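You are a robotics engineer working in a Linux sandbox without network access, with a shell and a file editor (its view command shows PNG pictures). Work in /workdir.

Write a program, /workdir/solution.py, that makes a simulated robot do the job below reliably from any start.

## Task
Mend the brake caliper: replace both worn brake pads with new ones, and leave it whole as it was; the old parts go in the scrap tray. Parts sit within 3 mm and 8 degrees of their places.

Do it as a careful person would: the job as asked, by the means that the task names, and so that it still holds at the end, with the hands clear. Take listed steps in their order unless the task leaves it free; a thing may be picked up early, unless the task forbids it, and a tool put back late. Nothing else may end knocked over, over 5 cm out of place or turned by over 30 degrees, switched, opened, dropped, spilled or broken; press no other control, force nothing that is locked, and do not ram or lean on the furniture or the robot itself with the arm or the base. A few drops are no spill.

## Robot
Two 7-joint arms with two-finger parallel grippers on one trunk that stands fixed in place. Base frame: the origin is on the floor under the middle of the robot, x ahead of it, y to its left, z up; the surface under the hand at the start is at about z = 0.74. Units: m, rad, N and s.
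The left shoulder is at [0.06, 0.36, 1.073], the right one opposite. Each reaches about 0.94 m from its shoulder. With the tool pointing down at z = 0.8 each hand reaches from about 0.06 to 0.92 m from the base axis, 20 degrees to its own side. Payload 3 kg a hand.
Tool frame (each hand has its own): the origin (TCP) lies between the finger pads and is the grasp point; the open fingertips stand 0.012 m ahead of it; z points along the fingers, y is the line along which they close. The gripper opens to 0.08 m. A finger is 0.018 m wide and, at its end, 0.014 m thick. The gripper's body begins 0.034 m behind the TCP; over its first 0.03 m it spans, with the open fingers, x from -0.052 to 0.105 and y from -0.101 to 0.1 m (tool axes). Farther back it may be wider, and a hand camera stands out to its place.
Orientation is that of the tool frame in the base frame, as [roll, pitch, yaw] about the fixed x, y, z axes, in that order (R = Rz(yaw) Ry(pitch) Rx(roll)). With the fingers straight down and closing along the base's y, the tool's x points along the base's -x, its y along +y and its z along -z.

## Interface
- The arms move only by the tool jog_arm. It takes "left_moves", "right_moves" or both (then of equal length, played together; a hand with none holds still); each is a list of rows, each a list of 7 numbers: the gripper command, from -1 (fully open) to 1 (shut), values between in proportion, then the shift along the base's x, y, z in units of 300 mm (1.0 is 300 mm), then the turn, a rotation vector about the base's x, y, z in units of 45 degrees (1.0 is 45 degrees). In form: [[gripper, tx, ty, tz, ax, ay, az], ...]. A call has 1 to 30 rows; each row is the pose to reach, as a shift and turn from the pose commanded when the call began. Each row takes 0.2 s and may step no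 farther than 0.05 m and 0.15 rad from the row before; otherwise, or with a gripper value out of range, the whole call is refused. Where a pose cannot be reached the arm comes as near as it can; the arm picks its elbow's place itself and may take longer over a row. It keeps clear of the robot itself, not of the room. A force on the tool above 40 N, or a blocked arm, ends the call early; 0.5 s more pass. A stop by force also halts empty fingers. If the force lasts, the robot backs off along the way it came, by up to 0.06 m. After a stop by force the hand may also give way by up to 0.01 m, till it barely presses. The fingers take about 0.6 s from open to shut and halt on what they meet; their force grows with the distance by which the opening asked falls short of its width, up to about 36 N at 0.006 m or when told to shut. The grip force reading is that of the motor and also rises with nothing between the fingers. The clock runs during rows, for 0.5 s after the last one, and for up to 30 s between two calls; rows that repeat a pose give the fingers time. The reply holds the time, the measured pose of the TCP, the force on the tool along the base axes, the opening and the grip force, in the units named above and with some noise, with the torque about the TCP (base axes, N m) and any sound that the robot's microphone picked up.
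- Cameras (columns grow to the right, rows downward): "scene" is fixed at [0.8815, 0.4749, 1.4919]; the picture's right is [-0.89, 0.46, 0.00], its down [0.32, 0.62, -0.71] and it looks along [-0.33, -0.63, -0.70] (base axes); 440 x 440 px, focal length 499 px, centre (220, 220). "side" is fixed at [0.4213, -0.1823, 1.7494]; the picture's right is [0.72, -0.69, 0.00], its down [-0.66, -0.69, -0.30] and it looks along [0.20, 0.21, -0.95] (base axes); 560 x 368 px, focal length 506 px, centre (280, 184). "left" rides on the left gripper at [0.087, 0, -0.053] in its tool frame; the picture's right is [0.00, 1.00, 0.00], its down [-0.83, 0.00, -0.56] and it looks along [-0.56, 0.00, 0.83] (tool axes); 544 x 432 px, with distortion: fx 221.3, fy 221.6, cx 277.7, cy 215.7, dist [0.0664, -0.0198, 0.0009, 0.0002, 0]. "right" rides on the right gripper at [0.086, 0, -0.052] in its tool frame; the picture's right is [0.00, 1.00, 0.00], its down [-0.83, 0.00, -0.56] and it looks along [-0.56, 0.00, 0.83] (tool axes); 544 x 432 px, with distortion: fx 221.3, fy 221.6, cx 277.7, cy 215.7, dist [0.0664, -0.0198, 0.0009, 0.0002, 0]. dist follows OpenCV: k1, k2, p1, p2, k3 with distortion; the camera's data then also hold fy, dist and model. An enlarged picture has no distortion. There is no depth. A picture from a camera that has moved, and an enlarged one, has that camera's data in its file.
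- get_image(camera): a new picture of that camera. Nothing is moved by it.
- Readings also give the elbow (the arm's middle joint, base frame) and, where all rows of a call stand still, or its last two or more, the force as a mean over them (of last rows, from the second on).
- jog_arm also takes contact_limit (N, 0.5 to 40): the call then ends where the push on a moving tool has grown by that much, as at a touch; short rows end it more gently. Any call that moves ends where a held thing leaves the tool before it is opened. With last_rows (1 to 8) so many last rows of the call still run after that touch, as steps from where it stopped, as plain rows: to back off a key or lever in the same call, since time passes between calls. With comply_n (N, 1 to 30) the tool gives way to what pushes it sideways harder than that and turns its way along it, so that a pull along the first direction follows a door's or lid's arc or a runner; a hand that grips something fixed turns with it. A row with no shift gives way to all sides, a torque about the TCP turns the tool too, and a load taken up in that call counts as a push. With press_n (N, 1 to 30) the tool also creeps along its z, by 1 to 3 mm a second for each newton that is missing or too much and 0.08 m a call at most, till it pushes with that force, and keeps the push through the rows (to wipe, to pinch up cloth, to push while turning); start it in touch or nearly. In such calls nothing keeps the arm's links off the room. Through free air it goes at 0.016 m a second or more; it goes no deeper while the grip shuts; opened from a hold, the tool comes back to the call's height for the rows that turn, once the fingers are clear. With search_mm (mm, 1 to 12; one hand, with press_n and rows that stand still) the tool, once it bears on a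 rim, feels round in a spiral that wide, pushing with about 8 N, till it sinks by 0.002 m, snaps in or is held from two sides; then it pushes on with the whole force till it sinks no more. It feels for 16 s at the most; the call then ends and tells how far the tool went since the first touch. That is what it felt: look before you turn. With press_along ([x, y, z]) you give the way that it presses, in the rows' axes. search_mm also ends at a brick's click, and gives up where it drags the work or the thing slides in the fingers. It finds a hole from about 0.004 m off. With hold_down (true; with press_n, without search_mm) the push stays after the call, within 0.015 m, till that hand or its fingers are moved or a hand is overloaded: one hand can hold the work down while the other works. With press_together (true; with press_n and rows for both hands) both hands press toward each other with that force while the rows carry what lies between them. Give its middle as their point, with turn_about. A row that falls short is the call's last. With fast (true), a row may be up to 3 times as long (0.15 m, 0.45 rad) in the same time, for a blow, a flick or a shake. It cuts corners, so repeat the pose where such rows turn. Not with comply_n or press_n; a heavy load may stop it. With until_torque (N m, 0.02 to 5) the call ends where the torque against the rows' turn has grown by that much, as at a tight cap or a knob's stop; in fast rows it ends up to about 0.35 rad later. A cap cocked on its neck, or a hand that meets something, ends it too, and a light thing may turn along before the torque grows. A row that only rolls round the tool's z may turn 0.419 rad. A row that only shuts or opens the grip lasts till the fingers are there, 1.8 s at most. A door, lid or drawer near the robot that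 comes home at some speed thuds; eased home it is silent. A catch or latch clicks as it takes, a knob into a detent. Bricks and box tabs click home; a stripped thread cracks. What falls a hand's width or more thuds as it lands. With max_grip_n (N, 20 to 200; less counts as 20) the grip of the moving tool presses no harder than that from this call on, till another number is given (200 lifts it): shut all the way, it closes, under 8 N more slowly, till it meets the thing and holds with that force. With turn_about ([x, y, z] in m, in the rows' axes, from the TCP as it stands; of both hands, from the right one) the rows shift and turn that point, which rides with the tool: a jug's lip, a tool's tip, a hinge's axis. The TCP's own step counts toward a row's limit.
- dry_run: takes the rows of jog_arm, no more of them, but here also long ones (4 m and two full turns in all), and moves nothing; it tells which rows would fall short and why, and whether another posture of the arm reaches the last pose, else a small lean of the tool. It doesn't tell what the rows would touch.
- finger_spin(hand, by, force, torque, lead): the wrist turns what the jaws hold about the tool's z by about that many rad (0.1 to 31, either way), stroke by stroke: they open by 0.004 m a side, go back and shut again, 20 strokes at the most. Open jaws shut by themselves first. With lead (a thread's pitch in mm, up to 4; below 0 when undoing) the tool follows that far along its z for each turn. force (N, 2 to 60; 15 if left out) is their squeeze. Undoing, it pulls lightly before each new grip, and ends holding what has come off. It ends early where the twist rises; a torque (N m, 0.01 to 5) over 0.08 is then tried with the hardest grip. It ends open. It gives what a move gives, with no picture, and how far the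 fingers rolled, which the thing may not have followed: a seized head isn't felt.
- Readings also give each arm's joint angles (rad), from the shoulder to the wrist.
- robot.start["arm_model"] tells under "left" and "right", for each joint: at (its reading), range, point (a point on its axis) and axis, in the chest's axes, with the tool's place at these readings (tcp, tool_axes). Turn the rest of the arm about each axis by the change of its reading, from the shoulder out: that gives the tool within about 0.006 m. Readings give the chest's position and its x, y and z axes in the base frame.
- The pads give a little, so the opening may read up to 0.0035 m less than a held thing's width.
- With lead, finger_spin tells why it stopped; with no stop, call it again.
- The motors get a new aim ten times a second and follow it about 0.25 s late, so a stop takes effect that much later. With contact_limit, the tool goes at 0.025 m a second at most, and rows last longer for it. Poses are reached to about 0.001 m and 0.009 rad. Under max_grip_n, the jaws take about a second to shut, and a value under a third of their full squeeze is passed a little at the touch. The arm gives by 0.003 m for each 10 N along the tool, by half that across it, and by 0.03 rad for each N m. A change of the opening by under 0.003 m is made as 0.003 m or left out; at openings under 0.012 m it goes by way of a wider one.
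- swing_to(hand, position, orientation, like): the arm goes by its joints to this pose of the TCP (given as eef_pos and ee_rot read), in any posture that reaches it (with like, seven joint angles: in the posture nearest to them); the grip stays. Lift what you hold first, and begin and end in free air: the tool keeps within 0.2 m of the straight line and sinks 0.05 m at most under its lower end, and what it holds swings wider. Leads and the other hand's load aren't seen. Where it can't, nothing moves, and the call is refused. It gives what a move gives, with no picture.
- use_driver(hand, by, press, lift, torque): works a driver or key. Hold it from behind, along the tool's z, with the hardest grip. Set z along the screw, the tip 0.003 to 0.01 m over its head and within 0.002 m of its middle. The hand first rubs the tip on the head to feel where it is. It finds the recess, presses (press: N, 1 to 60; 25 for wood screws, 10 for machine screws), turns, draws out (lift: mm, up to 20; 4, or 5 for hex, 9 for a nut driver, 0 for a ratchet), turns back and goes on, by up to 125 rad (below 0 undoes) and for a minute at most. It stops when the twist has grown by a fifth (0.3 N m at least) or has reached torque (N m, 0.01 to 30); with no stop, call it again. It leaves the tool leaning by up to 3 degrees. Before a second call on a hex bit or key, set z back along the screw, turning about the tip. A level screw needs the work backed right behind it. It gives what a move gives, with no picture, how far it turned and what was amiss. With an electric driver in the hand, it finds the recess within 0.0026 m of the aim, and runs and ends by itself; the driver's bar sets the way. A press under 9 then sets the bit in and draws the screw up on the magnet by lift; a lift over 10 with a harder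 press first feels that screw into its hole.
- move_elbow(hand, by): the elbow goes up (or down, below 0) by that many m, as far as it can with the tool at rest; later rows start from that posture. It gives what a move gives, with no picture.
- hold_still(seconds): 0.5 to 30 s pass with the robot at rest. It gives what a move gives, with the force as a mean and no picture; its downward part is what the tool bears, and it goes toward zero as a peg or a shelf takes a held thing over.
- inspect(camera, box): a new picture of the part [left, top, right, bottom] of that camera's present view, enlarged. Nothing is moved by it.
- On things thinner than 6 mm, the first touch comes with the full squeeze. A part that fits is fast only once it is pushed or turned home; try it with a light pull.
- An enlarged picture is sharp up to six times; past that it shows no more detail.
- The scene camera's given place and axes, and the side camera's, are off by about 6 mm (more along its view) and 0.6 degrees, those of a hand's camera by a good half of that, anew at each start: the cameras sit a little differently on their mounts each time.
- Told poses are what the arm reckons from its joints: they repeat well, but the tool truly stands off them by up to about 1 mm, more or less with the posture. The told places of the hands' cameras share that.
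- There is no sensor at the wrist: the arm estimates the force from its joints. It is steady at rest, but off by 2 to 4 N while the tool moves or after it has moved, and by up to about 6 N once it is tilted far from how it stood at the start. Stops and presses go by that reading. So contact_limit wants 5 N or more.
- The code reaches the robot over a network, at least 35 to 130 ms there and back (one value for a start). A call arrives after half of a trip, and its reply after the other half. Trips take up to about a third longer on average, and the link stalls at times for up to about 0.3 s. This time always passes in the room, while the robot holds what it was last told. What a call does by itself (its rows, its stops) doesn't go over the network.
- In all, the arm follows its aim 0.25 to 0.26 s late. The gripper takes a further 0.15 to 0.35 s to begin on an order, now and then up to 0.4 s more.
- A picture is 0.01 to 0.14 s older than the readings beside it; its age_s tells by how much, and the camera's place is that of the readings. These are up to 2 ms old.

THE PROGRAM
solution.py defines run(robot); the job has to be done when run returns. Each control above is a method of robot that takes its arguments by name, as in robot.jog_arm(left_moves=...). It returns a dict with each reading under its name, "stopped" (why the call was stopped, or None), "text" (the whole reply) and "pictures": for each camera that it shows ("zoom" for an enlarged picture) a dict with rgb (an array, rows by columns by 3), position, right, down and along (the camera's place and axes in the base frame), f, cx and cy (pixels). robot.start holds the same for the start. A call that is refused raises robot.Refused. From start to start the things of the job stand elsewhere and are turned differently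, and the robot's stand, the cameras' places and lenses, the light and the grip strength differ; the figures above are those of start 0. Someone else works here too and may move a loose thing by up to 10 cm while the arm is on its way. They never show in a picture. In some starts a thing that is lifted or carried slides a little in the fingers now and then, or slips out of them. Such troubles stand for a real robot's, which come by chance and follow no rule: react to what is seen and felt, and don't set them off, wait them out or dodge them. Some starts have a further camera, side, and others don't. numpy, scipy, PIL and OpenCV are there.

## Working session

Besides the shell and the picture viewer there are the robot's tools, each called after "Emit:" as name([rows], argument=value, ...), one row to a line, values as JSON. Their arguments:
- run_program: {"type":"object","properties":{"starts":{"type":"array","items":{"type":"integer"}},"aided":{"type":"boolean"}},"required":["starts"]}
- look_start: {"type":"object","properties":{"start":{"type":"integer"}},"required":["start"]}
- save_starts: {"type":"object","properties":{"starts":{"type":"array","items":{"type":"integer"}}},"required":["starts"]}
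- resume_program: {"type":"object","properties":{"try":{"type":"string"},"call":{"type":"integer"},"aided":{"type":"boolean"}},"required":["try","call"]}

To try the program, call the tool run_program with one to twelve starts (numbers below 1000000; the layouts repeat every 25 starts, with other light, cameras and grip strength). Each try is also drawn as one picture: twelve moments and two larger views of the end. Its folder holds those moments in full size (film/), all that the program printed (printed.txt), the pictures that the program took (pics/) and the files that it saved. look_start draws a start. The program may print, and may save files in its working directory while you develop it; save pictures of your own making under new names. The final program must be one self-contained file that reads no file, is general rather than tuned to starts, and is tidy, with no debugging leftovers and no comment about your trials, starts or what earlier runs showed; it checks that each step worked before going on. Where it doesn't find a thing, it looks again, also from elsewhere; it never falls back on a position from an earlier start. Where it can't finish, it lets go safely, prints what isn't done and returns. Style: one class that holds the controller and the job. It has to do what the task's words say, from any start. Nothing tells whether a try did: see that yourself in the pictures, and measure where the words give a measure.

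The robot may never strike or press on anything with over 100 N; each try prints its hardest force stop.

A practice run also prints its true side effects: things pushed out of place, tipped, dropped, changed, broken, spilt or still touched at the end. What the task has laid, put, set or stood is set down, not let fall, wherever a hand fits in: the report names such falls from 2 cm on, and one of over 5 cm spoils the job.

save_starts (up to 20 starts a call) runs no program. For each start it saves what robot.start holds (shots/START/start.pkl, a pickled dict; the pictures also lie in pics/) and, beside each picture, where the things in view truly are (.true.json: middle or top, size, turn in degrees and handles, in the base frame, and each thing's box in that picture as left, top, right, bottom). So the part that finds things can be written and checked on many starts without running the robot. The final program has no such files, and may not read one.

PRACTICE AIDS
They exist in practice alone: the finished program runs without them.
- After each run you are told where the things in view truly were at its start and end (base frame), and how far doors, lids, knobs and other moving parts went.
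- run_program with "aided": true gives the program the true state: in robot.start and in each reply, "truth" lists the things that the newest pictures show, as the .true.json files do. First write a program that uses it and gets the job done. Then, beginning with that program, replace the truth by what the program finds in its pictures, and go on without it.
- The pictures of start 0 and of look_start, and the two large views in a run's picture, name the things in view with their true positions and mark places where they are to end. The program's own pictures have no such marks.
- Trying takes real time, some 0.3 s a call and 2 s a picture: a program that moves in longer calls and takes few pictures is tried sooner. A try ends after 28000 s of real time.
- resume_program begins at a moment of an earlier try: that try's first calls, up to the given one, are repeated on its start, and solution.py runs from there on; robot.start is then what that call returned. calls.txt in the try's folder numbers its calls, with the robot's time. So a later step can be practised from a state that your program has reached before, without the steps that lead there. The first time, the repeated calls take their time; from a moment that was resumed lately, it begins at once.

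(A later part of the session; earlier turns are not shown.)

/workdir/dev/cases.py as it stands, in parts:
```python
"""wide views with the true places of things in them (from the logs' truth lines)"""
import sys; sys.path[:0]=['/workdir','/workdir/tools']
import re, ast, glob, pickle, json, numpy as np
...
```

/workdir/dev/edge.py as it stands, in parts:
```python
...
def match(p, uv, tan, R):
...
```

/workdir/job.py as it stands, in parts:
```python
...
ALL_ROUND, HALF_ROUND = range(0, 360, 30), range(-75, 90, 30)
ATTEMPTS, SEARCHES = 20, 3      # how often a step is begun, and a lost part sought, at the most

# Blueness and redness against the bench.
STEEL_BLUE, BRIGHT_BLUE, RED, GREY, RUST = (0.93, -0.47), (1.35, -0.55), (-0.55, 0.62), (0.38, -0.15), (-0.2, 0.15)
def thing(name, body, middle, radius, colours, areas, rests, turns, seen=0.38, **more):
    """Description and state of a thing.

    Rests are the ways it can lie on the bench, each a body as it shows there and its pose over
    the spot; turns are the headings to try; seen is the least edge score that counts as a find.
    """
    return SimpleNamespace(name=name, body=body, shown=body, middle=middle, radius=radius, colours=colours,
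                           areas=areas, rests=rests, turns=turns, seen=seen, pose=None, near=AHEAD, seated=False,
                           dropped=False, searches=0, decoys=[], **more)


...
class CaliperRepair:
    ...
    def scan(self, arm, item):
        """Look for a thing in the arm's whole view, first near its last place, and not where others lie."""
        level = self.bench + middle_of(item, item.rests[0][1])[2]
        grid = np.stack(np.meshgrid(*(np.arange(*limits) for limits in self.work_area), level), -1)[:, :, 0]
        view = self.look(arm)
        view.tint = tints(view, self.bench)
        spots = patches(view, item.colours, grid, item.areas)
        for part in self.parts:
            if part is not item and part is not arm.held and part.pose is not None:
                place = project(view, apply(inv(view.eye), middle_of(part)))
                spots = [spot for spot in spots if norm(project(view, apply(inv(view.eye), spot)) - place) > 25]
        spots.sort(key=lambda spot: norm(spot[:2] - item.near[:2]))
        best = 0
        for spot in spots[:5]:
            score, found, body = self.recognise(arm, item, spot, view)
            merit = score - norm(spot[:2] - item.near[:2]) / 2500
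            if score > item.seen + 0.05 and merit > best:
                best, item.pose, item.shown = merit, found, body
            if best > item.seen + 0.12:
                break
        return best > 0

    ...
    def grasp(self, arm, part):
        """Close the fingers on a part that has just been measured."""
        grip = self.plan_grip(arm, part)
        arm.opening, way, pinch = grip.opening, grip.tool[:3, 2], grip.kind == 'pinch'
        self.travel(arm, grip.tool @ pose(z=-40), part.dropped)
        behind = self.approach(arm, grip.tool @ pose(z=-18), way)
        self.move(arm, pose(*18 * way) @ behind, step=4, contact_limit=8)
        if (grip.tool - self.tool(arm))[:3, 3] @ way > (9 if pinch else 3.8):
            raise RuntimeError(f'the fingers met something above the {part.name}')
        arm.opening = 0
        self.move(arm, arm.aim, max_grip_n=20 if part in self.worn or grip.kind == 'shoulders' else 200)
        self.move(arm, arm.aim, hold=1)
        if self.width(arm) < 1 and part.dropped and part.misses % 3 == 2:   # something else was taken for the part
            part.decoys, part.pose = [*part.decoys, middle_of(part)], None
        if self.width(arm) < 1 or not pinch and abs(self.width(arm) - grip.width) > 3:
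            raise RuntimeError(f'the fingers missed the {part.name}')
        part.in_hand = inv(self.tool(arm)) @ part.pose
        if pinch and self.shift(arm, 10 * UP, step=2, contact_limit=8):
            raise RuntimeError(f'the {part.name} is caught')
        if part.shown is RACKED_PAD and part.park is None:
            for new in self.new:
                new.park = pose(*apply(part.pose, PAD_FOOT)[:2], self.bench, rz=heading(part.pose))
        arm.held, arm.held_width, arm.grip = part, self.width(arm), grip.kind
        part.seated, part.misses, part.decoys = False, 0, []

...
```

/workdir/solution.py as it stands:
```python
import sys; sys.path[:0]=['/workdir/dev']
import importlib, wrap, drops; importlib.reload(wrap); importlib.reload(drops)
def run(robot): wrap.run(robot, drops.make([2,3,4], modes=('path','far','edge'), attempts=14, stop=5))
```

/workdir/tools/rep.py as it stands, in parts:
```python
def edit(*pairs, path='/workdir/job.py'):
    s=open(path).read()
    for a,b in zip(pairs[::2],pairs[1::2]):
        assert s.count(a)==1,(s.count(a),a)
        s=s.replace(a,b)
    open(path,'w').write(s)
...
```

```bash
cd /workdir && cat > /tmp/st.py <<'E'
import glob,re
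for d in sorted(glob.glob('/workdir/runs/04[34]_*')):
    try: L=open(d+'/log.txt').read().split('\n')
    except: continue
    out=[];cur=None;last=-9;name=''
    for l in L:
        m=re.match(r'(\d+) LOOK (\S+)',l)
        if m:
            w=m.group(2)
            if w.endswith('find/scan/look'):
                if cur is None: cur=[]
                cur.append(0)
            elif 'scan/recognise' in w and cur: cur[-1]+=1
            elif cur is not None and 'locate' in w or 'examine' in w:
                if cur: out.append(name[:4]+':'+''.join(map(str,cur)))
                cur=None
        m=re.search(r'recognise (\w+)',l)
        if m: name=m.group(1)
    if cur: out.append(name[:4]+':'+''.join(map(str,cur))+'!')
    print(d[-12:], ' '.join(out))
E
python3 /tmp/st.py
```

```text
043_start225 TRAY:1 RACK:1 RACK:1 SPRI:1 COVE:1
043_start227 TRAY:1 RACK:1 RACK:1 SPRI:1 SPRI:1 COVE:1 COVE:2 COVE:1
043_start229 TRAY:1 RACK:1 RACK:1 SPRI:2 SPRI:21 COVE:2 COVE:1
043_start231 TRAY:1 RACK:1 RACK:1 SPRI:1 SPRI:2 COVE:1 COVE:1 COVE:1
043_start232 WORN:1 TRAY:1 RACK:1 RACK:1 SPRI:1
043_start233 TRAY:1 RACK:1 RACK:1 COVE:1
043_start234 TRAY:1 RACK:1 RACK:1 SPRI:1 SPRI:1 PIN:1 COVE:1
043_start236 TRAY:1 RACK:1 NEW_:1 NEW_:1 SPRI:43 PIN:54551 COVE:2 COVE:1 COVE:1
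044_start250 SPRI:5 WORN:1 WORN:1 WORN:1
044_start251 SPRI:1 SPRI:2 WORN:41 WORN:5 WORN:555535 WORN:55555555534!
044_start253 SPRI:2 WORN:1 WORN:2
044_start255 COVE:2 COVE:1 COVE:1 SPRI:1 SPRI:1 WORN:1 WORN:5 WORN:51 WORN:1
044_start256 SPRI:1 SPRI:1 SPRI:5 WORN:2 WORN:1
044_start257 SPRI:2 WORN:1 WORN:555555555555555 WORN:555!
044_start258 SPRI:4551 WORN:555 WORN:555555 WORN:555555 WORN:555 WORN:52
044_start259 SPRI:1 WORN:51 WORN:51 WORN:1
044_start260 SPRI:33 WORN:1 WORN:1
044_start261 SPRI:5555555555555535 SPRI:45 WORN:53 WORN:5
```

```bash
cd /workdir && cp job.py dev/job_044.py && cat > /tmp/e1.py <<'E'
import sys
sys.path.insert(0,'/workdir/tools')
from rep import *
edit("""ATTEMPTS, SEARCHES = 20, 3      # how often a step is begun, and a lost part sought, at the most
""","""ATTEMPTS, SEARCHES = 20, 3      # how often a step is begun, and a lost part sought, at the most
SUSPECTS = 28                   # how many patches are checked for a fallen part at the most
""",
"dropped=False, searches=0, decoys=[], **more)","dropped=False, searches=0, suspects=0, decoys=[], **more)",
"""        for spot in spots[:5]:
""","""        for spot in spots[:min(5, SUSPECTS - item.suspects)]:
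            item.suspects += item.dropped
""",
"part.seated, part.misses, part.decoys = False, 0, []","part.seated, part.misses, part.suspects, part.decoys = False, 0, 0, []")
E
cat tools/rep.py; python3 /tmp/e1.py; diff dev/job_044.py job.py; python3 -c "import job"; awk 'length>120' job.py; cp job.py solution.py
```

```text
def edit(*pairs, path='/workdir/job.py'):
    s=open(path).read()
    for a,b in zip(pairs[::2],pairs[1::2]):
        assert s.count(a)==1,(s.count(a),a)
        s=s.replace(a,b)
    open(path,'w').write(s)
def between(start,end,new,path='/workdir/job.py'):
    s=open(path).read(); assert s.count(start)==1,(s.count(start),start); i=s.index(start); j=s.index(end,i+1)
    open(path,'w').write(s[:i]+new+s[j:])
440a441
> SUSPECTS = 28                   # how many patches are checked for a fallen part at the most
454c455
<                            dropped=False, searches=0, decoys=[], **more)
---
>                            dropped=False, searches=0, suspects=0, decoys=[], **more)
775c776,777
<         for spot in spots[:5]:
---
>         for spot in spots[:min(5, SUSPECTS - item.suspects)]:
>             item.suspects += item.dropped
973c975
<         part.seated, part.misses, part.decoys = False, 0, []
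---
>         part.seated, part.misses, part.suspects, part.decoys = False, 0, 0, []
```

Emit:
run_program(starts=[12,13,14,15,16,17])

```text
start 12: the program ran to its end; ended at 459 s after 383 calls; force stops 0; side effects: none; picture: runs/045_start12/film.png
truly, at the start (base frame, m): new brake pad middle [0.679, 0.259, 0.776], turned -90.0 degrees; new brake pad middle [0.679, 0.191, 0.776], turned -90.0 degrees; dust cover middle [0.705, -0.01, 0.828], turned -90.0 degrees; scrap tray top [0.695, -0.275, 0.744], turned -90.0 degrees; scrap tray middle [0.695, -0.275, 0.754], turned -90.0 degrees
truly, at the end (base frame, m): new brake pad middle [0.698, -0.01, 0.8], turned -90.0 degrees; new brake pad middle [0.712, -0.01, 0.8], turned 90.0 degrees; dust cover middle [0.705, -0.01, 0.828], turned -90.0 degrees; worn brake pad middle [0.688, -0.31, 0.746], turned -90.0 degrees; worn brake pad middle [0.688, -0.24, 0.746], turned 90.0 degrees; scrap tray top [0.695, -0.275, 0.744], turned -90.0 degrees; scrap tray middle [0.695, -0.275, 0.754], turned -90.0 degrees; blue plug middle [0.509, -0.6, 0.746], turned -180.0 degrees; black plug middle [0.577, -0.585, 0.746], turned -180.0 degrees; yellow plug middle [0.647, -0.595, 0.746], turned -180.0 degrees

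start 13: the program ran to its end; ended at 410 s after 365 calls; force stops 0; side effects: none; picture: runs/045_start13/film.png
truly, at the start (base frame, m): new brake pad middle [0.629, 0.309, 0.776], turned -90.0 degrees; new brake pad middle [0.629, 0.241, 0.776], turned -90.0 degrees; dust cover middle [0.655, 0.04, 0.828], turned -90.0 degrees; scrap tray top [0.645, -0.225, 0.744], turned -90.0 degrees; scrap tray middle [0.645, -0.225, 0.754], turned -90.0 degrees; leaflet middle [0.896, -0.028, 0.873], turned -91.0 degrees
truly, at the end (base frame, m): new brake pad middle [0.649, 0.04, 0.8], turned -90.0 degrees; new brake pad middle [0.662, 0.04, 0.8], turned 90.0 degrees; dust cover middle [0.655, 0.04, 0.828], turned -90.0 degrees; worn brake pad middle [0.639, -0.261, 0.746], turned -90.0 degrees; worn brake pad middle [0.639, -0.19, 0.746], turned 90.0 degrees; scrap tray top [0.645, -0.225, 0.744], turned -90.0 degrees; scrap tray middle [0.645, -0.225, 0.754], turned -90.0 degrees; black plug middle [0.527, -0.535, 0.746], turned -180.0 degrees; blue plug middle [0.459, -0.55, 0.746], turned -180.0 degrees; yellow plug middle [0.597, -0.545, 0.746], turned -180.0 degrees

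start 14: the program ran to its end; ended at 441 s after 375 calls; force stops 0; side effects: none; picture: runs/045_start14/film.png
truly, at the start (base frame, m): new brake pad middle [0.679, 0.259, 0.776], turned -90.0 degrees; new brake pad middle [0.679, 0.191, 0.776], turned -90.0 degrees; dust cover middle [0.705, -0.01, 0.828], turned -90.0 degrees; scrap tray top [0.695, -0.275, 0.744], turned -90.0 degrees; scrap tray middle [0.695, -0.275, 0.754], turned -90.0 degrees
truly, at the end (base frame, m): new brake pad middle [0.699, -0.01, 0.8], turned -90.0 degrees; new brake pad middle [0.711, -0.009, 0.8], turned 90.0 degrees; dust cover middle [0.705, -0.01, 0.828], turned -90.0 degrees; worn brake pad middle [0.69, -0.31, 0.746], turned -90.0 degrees; worn brake pad middle [0.69, -0.24, 0.746], turned 90.0 degrees; scrap tray top [0.695, -0.275, 0.744], turned -90.0 degrees; scrap tray middle [0.695, -0.275, 0.754], turned -90.0 degrees; blue plug middle [0.509, -0.6, 0.746], turned -180.0 degrees; black plug middle [0.577, -0.585, 0.746], turned -180.0 degrees; yellow plug middle [0.647, -0.595, 0.746], turned -180.0 degrees

start 15: the program ran to its end; ended at 479 s after 397 calls; force stops 0; side effects: none; picture: runs/045_start15/film.png
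truly, at the start (base frame, m): new brake pad middle [0.729, 0.259, 0.776], turned -90.0 degrees; new brake pad middle [0.729, 0.191, 0.776], turned -90.0 degrees; dust cover middle [0.755, -0.01, 0.828], turned -90.0 degrees; scrap tray top [0.745, -0.275, 0.744], turned -90.0 degrees; scrap tray middle [0.745, -0.275, 0.754], turned -90.0 degrees
truly, at the end (base frame, m): new brake pad middle [0.749, -0.01, 0.8], turned -90.0 degrees; new brake pad middle [0.761, -0.009, 0.8], turned 90.0 degrees; dust cover middle [0.755, -0.01, 0.828], turned -90.0 degrees; worn brake pad middle [0.741, -0.31, 0.746], turned -90.0 degrees; worn brake pad middle [0.739, -0.24, 0.746], turned 90.0 degrees; scrap tray top [0.745, -0.275, 0.744], turned -90.0 degrees; blue plug middle [0.559, -0.6, 0.746], turned -180.0 degrees; black plug middle [0.627, -0.585, 0.746], turned -180.0 degrees; scrap tray middle [0.745, -0.275, 0.754], turned -90.0 degrees
near new pad: stopped in row 5 (left hand): the held thing left the tool; the commanded pose is now the measured one

start 16: the program ran to its end; ended at 427 s after 374 calls; force stops 0; side effects: none; picture: runs/045_start16/film.png
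truly, at the start (base frame, m): new brake pad middle [0.629, 0.309, 0.776], turned -90.0 degrees; new brake pad middle [0.629, 0.241, 0.776], turned -90.0 degrees; dust cover middle [0.655, 0.04, 0.828], turned -90.0 degrees; scrap tray top [0.645, -0.225, 0.744], turned -90.0 degrees; scrap tray middle [0.645, -0.225, 0.754], turned -90.0 degrees; leaflet middle [0.913, 0.132, 0.873], turned -75.0 degrees
truly, at the end (base frame, m): new brake pad middle [0.649, 0.04, 0.8], turned -90.0 degrees; new brake pad middle [0.662, 0.04, 0.8], turned 90.0 degrees; dust cover middle [0.655, 0.04, 0.828], turned -90.0 degrees; worn brake pad middle [0.639, -0.26, 0.746], turned -90.0 degrees; worn brake pad middle [0.639, -0.19, 0.746], turned 90.0 degrees; scrap tray top [0.645, -0.225, 0.744], turned -90.0 degrees; scrap tray middle [0.645, -0.225, 0.754], turned -90.0 degrees; black plug middle [0.527, -0.535, 0.746], turned -180.0 degrees; blue plug middle [0.459, -0.55, 0.746], turned -180.0 degrees; yellow plug middle [0.597, -0.545, 0.746], turned -180.0 degrees

start 17: the program ran to its end; ended at 1037 s after 638 calls; force stops 0; side effects: none; picture: runs/045_start17/film.png
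truly, at the start (base frame, m): new brake pad middle [0.679, 0.209, 0.776], turned -90.0 degrees; new brake pad middle [0.679, 0.141, 0.776], turned -90.0 degrees; dust cover middle [0.705, -0.06, 0.828], turned -90.0 degrees; scrap tray top [0.695, -0.325, 0.744], turned -90.0 degrees; scrap tray middle [0.695, -0.325, 0.754], turned -90.0 degrees
truly, at the end (base frame, m): new brake pad middle [0.699, -0.059, 0.8], turned -90.0 degrees; new brake pad middle [0.712, -0.059, 0.8], turned 90.0 degrees; dust cover middle [0.705, -0.06, 0.828], turned -90.0 degrees; worn brake pad middle [0.689, -0.361, 0.746], turned -90.0 degrees; worn brake pad middle [0.689, -0.289, 0.746], turned 90.0 degrees; scrap tray top [0.695, -0.325, 0.744], turned -90.0 degrees; scrap tray middle [0.695, -0.325, 0.754], turned -90.0 degrees; blue plug middle [0.509, -0.65, 0.746], turned -180.0 degrees; black plug middle [0.577, -0.635, 0.746], turned -180.0 degrees; yellow plug middle [0.647, -0.645, 0.746], turned -180.0 degrees
far new pad: stopped in row 4 (left hand): the held thing left the tool; the commanded pose is now the measured one
far new pad: stopped in row 4 (left hand): the held thing left the tool; the commanded pose is now the measured one
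```

```bash
cd /workdir; cat runs/045_start17/printed.txt; cat runs/045_start15/printed.txt
```

```text
far new pad: stopped in row 4 (left hand): the held thing left the tool; the commanded pose is now the measured one
far new pad: stopped in row 4 (left hand): the held thing left the tool; the commanded pose is now the measured one
near new pad: stopped in row 5 (left hand): the held thing left the tool; the commanded pose is now the measured one
```

View /workdir/runs/045_start17/film.png

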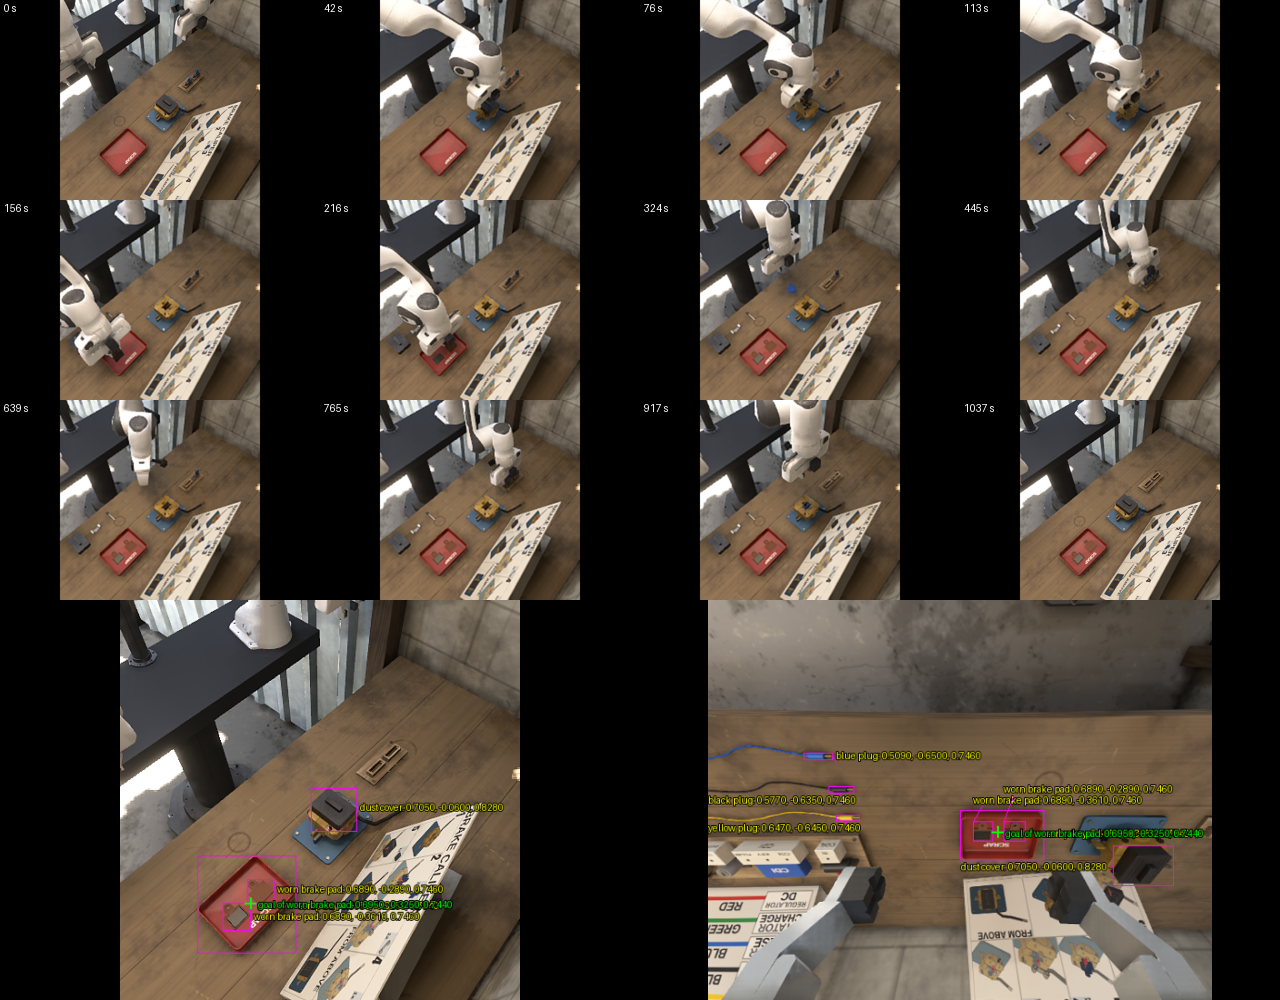

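Emit:
run_program(starts=[18,19,20,21])

```text
start 18: the program ran to its end; ended at 1098 s after 650 calls; force stops 0; side effects: none; picture: runs/046_start18/film.png
truly, at the start (base frame, m): new brake pad middle [0.729, 0.309, 0.776], turned -90.0 degrees; new brake pad middle [0.729, 0.241, 0.776], turned -90.0 degrees; dust cover middle [0.755, 0.04, 0.828], turned -90.0 degrees; scrap tray top [0.745, -0.225, 0.744], turned -90.0 degrees; scrap tray middle [0.745, -0.225, 0.754], turned -90.0 degrees; black plug middle [0.627, -0.535, 0.746], turned -180.0 degrees; blue plug middle [0.559, -0.55, 0.746], turned -180.0 degrees
truly, at the end (base frame, m): new brake pad middle [0.749, 0.041, 0.8], turned -90.0 degrees; new brake pad middle [0.761, 0.04, 0.8], turned 90.0 degrees; dust cover middle [0.755, 0.04, 0.828], turned -90.0 degrees; worn brake pad middle [0.749, -0.26, 0.746], turned -90.0 degrees; worn brake pad middle [0.737, -0.189, 0.746], turned 90.0 degrees; scrap tray top [0.745, -0.225, 0.744], turned -90.0 degrees; blue plug middle [0.559, -0.55, 0.746], turned -180.0 degrees; black plug middle [0.627, -0.535, 0.746], turned -180.0 degrees; scrap tray middle [0.745, -0.225, 0.754], turned -90.0 degrees
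near worn pad: stopped in row 5 (right hand): the held thing left the tool; the commanded pose is now the measured one
near new pad: stopped in row 3 (left hand): the held thing left the tool; the commanded pose is now the measured one
near new pad: the near new pad is caught
near new pad: stopped in row 7 (left hand): the held thing left the tool; the commanded pose is now the measured one
near new pad: stopped in row 3 (left hand): the held thing left the tool; the commanded pose is now the measured one

start 19: the program ran to its end; ended at 440 s after 383 calls; force stops 0; side effects: none; picture: runs/046_start19/film.png
truly, at the start (base frame, m): new brake pad middle [0.679, 0.209, 0.776], turned -90.0 degrees; new brake pad middle [0.679, 0.141, 0.776], turned -90.0 degrees; dust cover middle [0.705, -0.06, 0.828], turned -90.0 degrees; scrap tray top [0.695, -0.325, 0.744], turned -90.0 degrees; scrap tray middle [0.695, -0.325, 0.754], turned -90.0 degrees
truly, at the end (base frame, m): new brake pad middle [0.699, -0.06, 0.8], turned -90.0 degrees; new brake pad middle [0.712, -0.06, 0.8], turned 90.0 degrees; dust cover middle [0.705, -0.06, 0.828], turned -90.0 degrees; worn brake pad middle [0.689, -0.36, 0.746], turned -90.0 degrees; worn brake pad middle [0.689, -0.29, 0.746], turned 90.0 degrees; scrap tray top [0.695, -0.325, 0.744], turned -90.0 degrees; scrap tray middle [0.695, -0.325, 0.754], turned -90.0 degrees; blue plug middle [0.509, -0.65, 0.746], turned -180.0 degrees; black plug middle [0.577, -0.635, 0.746], turned -180.0 degrees; yellow plug middle [0.647, -0.645, 0.746], turned -180.0 degrees

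start 20: the program ran to its end; ended at 460 s after 382 calls; force stops 0; side effects: none; picture: runs/046_start20/film.png
truly, at the start (base frame, m): new brake pad middle [0.679, 0.259, 0.776], turned -90.0 degrees; new brake pad middle [0.679, 0.191, 0.776], turned -90.0 degrees; dust cover middle [0.705, -0.01, 0.828], turned -90.0 degrees; scrap tray top [0.695, -0.275, 0.744], turned -90.0 degrees; scrap tray middle [0.695, -0.275, 0.754], turned -90.0 degrees
truly, at the end (base frame, m): new brake pad middle [0.699, -0.01, 0.8], turned -90.0 degrees; new brake pad middle [0.712, -0.01, 0.8], turned 90.0 degrees; dust cover middle [0.705, -0.01, 0.828], turned -90.0 degrees; worn brake pad middle [0.69, -0.309, 0.746], turned -90.0 degrees; worn brake pad middle [0.688, -0.239, 0.746], turned 90.0 degrees; scrap tray top [0.695, -0.275, 0.744], turned -90.0 degrees; scrap tray middle [0.695, -0.275, 0.754], turned -90.0 degrees; blue plug middle [0.509, -0.6, 0.746], turned -180.0 degrees; black plug middle [0.577, -0.585, 0.746], turned -180.0 degrees; yellow plug middle [0.647, -0.595, 0.746], turned -180.0 degrees

start 21: the program ran to its end; ended at 424 s after 376 calls; force stops 0; side effects: none; picture: runs/046_start21/film.png
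truly, at the start (base frame, m): new brake pad middle [0.629, 0.259, 0.776], turned -90.0 degrees; new brake pad middle [0.629, 0.191, 0.776], turned -90.0 degrees; dust cover middle [0.655, -0.01, 0.828], turned -90.0 degrees; scrap tray top [0.645, -0.275, 0.744], turned -90.0 degrees; scrap tray middle [0.645, -0.275, 0.754], turned -90.0 degrees; leaflet middle [0.873, -0.078, 0.873], turned -96.0 degrees
truly, at the end (base frame, m): new brake pad middle [0.648, -0.01, 0.8], turned -90.0 degrees; new brake pad middle [0.661, -0.01, 0.8], turned 90.0 degrees; dust cover middle [0.655, -0.01, 0.828], turned -90.0 degrees; worn brake pad middle [0.639, -0.309, 0.746], turned -90.0 degrees; worn brake pad middle [0.64, -0.24, 0.746], turned 90.0 degrees; scrap tray top [0.645, -0.275, 0.744], turned -90.0 degrees; scrap tray middle [0.645, -0.275, 0.754], turned -90.0 degrees; black plug middle [0.527, -0.585, 0.746], turned -180.0 degrees; blue plug middle [0.459, -0.6, 0.746], turned -180.0 degrees; yellow plug middle [0.597, -0.595, 0.746], turned -180.0 degrees
```

```bash
cd /workdir; ls runs/046_start19/pics | tail -12; cat > /tmp/m.py <<'E'
import glob,sys
from PIL import Image, ImageDraw
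ds=sorted(glob.glob('/workdir/runs/04[567]_*'))
W,H=408,324
im=Image.new('RGB',(W*4,H*((len(ds)+3)//4)))
for k,d in enumerate(ds):
    ps=sorted(p for p in glob.glob(d+'/pics/*.png') if 'zoom' in p)
    i=Image.open(ps[-4]).convert('RGB').resize((W,H))
    ImageDraw.Draw(i).text((4,4),d[-7:],fill=(255,255,0))
    im.paste(i,(W*(k%4),H*(k//4)))
im.save('/workdir/dev/pins.png')
E
python3 /tmp/m.py
```

```text
366_zoom.json
366_zoom.png
381_zoom.json
381_zoom.png
391_zoom.json
391_zoom.png
397_zoom.json
397_zoom.png
413_zoom.json
413_zoom.png
422_zoom.json
422_zoom.png
```

View /workdir/dev/pins.png

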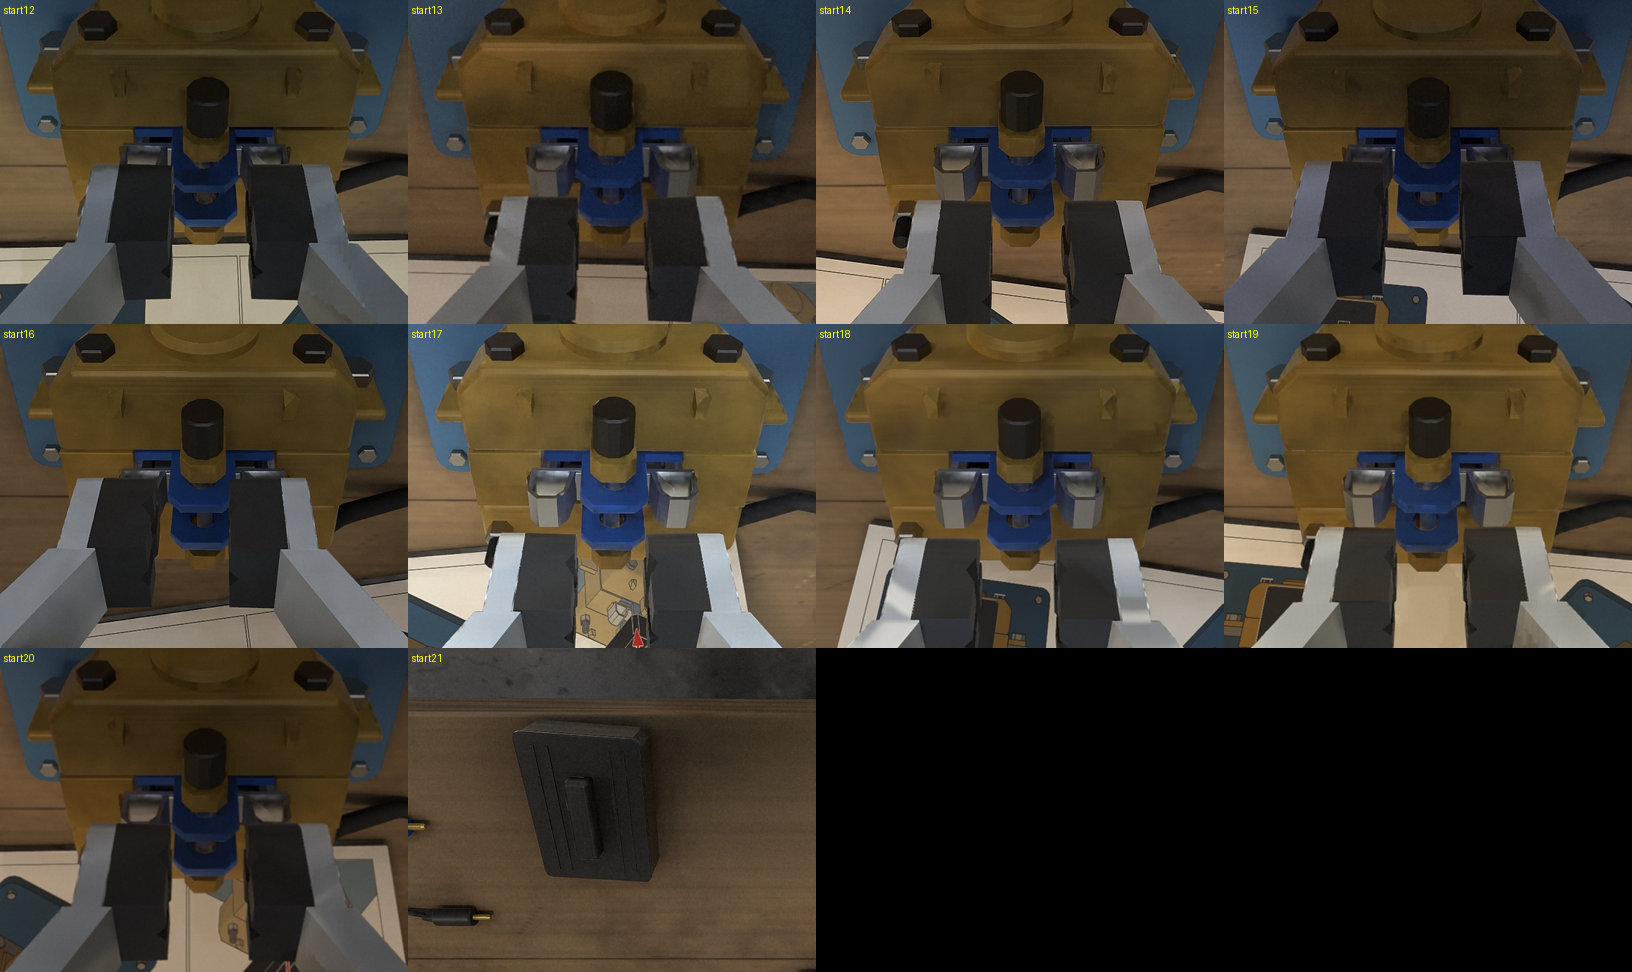

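Emit:
run_program(starts=[22,23,24])

```text
start 22: the program ran to its end; ended at 414 s after 374 calls; force stops 0; side effects: none; picture: runs/047_start22/film.png
truly, at the start (base frame, m): new brake pad middle [0.679, 0.309, 0.776], turned -90.0 degrees; new brake pad middle [0.679, 0.241, 0.776], turned -90.0 degrees; dust cover middle [0.705, 0.04, 0.828], turned -90.0 degrees; scrap tray top [0.695, -0.225, 0.744], turned -90.0 degrees; scrap tray middle [0.695, -0.225, 0.754], turned -90.0 degrees; leaflet middle [0.977, -0.024, 0.873], turned -84.0 degrees
truly, at the end (base frame, m): new brake pad middle [0.698, 0.04, 0.8], turned -90.0 degrees; new brake pad middle [0.711, 0.04, 0.8], turned 90.0 degrees; dust cover middle [0.705, 0.04, 0.828], turned -90.0 degrees; worn brake pad middle [0.689, -0.26, 0.746], turned -90.0 degrees; worn brake pad middle [0.689, -0.189, 0.746], turned 90.0 degrees; scrap tray top [0.695, -0.225, 0.744], turned -90.0 degrees; scrap tray middle [0.695, -0.225, 0.754], turned -90.0 degrees; blue plug middle [0.509, -0.55, 0.746], turned -180.0 degrees; black plug middle [0.577, -0.535, 0.746], turned -180.0 degrees; yellow plug middle [0.647, -0.545, 0.746], turned -180.0 degrees

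start 23: the program ran to its end; ended at 429 s after 379 calls; force stops 0; side effects: none; picture: runs/047_start23/film.png
truly, at the start (base frame, m): new brake pad middle [0.679, 0.259, 0.776], turned -90.0 degrees; new brake pad middle [0.679, 0.191, 0.776], turned -90.0 degrees; dust cover middle [0.705, -0.01, 0.828], turned -90.0 degrees; scrap tray top [0.695, -0.275, 0.744], turned -90.0 degrees; scrap tray middle [0.695, -0.275, 0.754], turned -90.0 degrees
truly, at the end (base frame, m): new brake pad middle [0.699, -0.01, 0.8], turned -90.0 degrees; new brake pad middle [0.712, -0.01, 0.8], turned 91.0 degrees; dust cover middle [0.705, -0.01, 0.828], turned -90.0 degrees; worn brake pad middle [0.69, -0.31, 0.746], turned -90.0 degrees; worn brake pad middle [0.689, -0.24, 0.746], turned 90.0 degrees; scrap tray top [0.695, -0.275, 0.744], turned -90.0 degrees; scrap tray middle [0.695, -0.275, 0.754], turned -90.0 degrees; blue plug middle [0.509, -0.6, 0.746], turned -180.0 degrees; black plug middle [0.577, -0.585, 0.746], turned -180.0 degrees; yellow plug middle [0.647, -0.595, 0.746], turned -180.0 degrees

start 24: the program ran to its end; ended at 439 s after 387 calls; force stops 0; side effects: none; picture: runs/047_start24/film.png
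truly, at the start (base frame, m): new brake pad middle [0.679, 0.259, 0.776], turned -90.0 degrees; new brake pad middle [0.679, 0.191, 0.776], turned -90.0 degrees; dust cover middle [0.705, -0.01, 0.828], turned -90.0 degrees; scrap tray top [0.695, -0.275, 0.744], turned -90.0 degrees; scrap tray middle [0.695, -0.275, 0.754], turned -90.0 degrees
truly, at the end (base frame, m): new brake pad middle [0.699, -0.01, 0.8], turned -90.0 degrees; new brake pad middle [0.711, -0.01, 0.8], turned 90.0 degrees; dust cover middle [0.705, -0.01, 0.828], turned -90.0 degrees; worn brake pad middle [0.689, -0.31, 0.746], turned -90.0 degrees; worn brake pad middle [0.688, -0.24, 0.746], turned 90.0 degrees; scrap tray top [0.695, -0.275, 0.744], turned -90.0 degrees; scrap tray middle [0.695, -0.275, 0.754], turned -90.0 degrees; blue plug middle [0.509, -0.6, 0.746], turned -180.0 degrees; black plug middle [0.577, -0.585, 0.746], turned -180.0 degrees; yellow plug middle [0.647, -0.595, 0.746], turned -180.0 degrees
```

```bash
cd /workdir; cmp job.py solution.py && echo same; for s in 046_start21 047_start22 047_start23 047_start24; do echo $s; wc -c < runs/$s/printed.txt; done; cat > /tmp/m.py <<'E'
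import glob
from PIL import Image, ImageDraw
ds=['046_start21','047_start22','047_start23','047_start24']
W,H=204,162
im=Image.new('RGB',(W*8,H*len(ds)))
for k,d in enumerate(ds):
    ps=sorted(p for p in glob.glob('/workdir/runs/'+d+'/pics/*.png') if 'zoom' in p)
    for j,p in enumerate(ps[-8:]):
        i=Image.open(p).convert('RGB').resize((W,H))
        ImageDraw.Draw(i).text((4,4),d[-7:]+' '+p[-12:-9],fill=(255,255,0))
        im.paste(i,(W*j,H*k))
im.save('/workdir/dev/pins2.png')
E
python3 /tmp/m.py; grep -n "open(\|truth\|start [0-9]\|TODO\|import " solution.py
```

```text
same
046_start21
0
047_start22
0
047_start23
0
047_start24
0
7:from contextlib import suppress
8:from types import SimpleNamespace
10:import cv2
11:import numpy as np
12:from numpy.linalg import inv, norm
13:from scipy.spatial import ConvexHull
14:from scipy.spatial.transform import Rotation
```

View /workdir/dev/pins2.png

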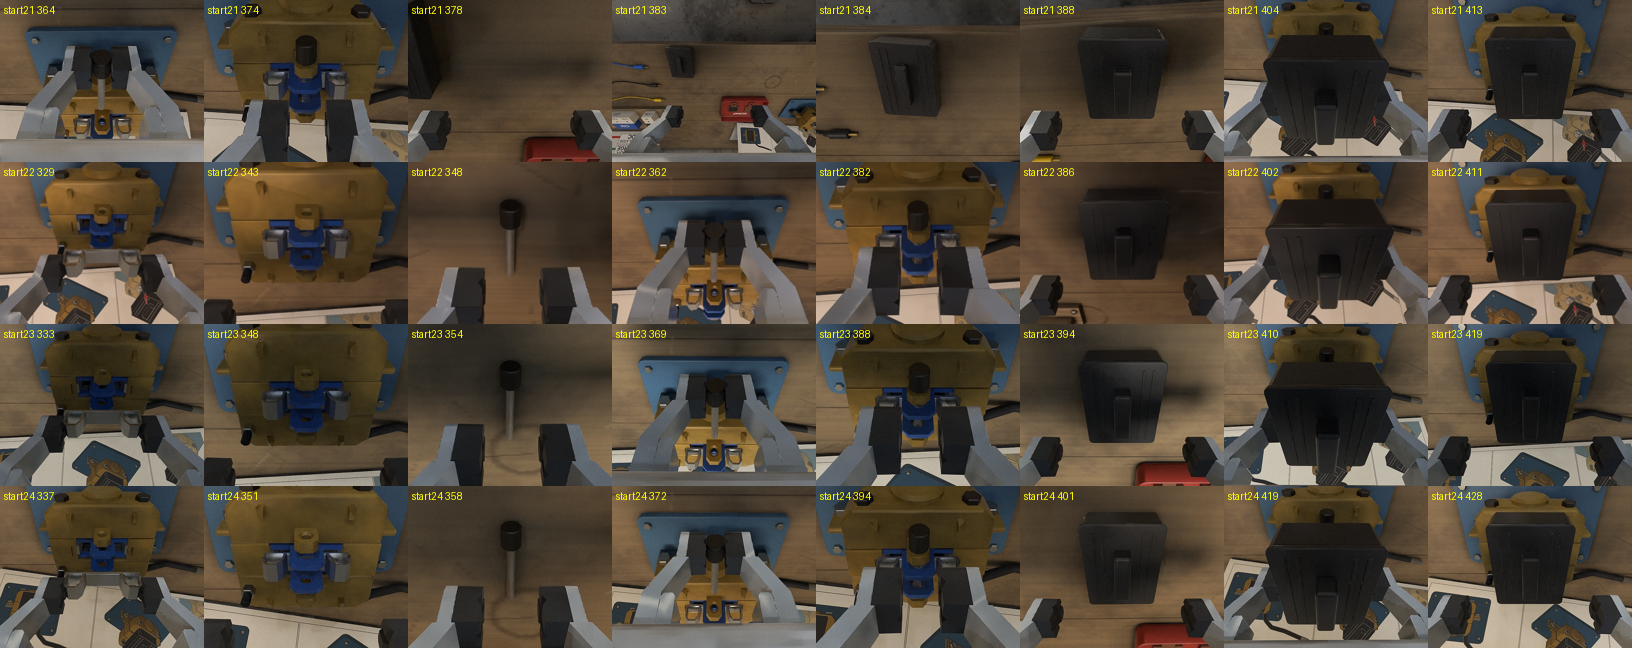

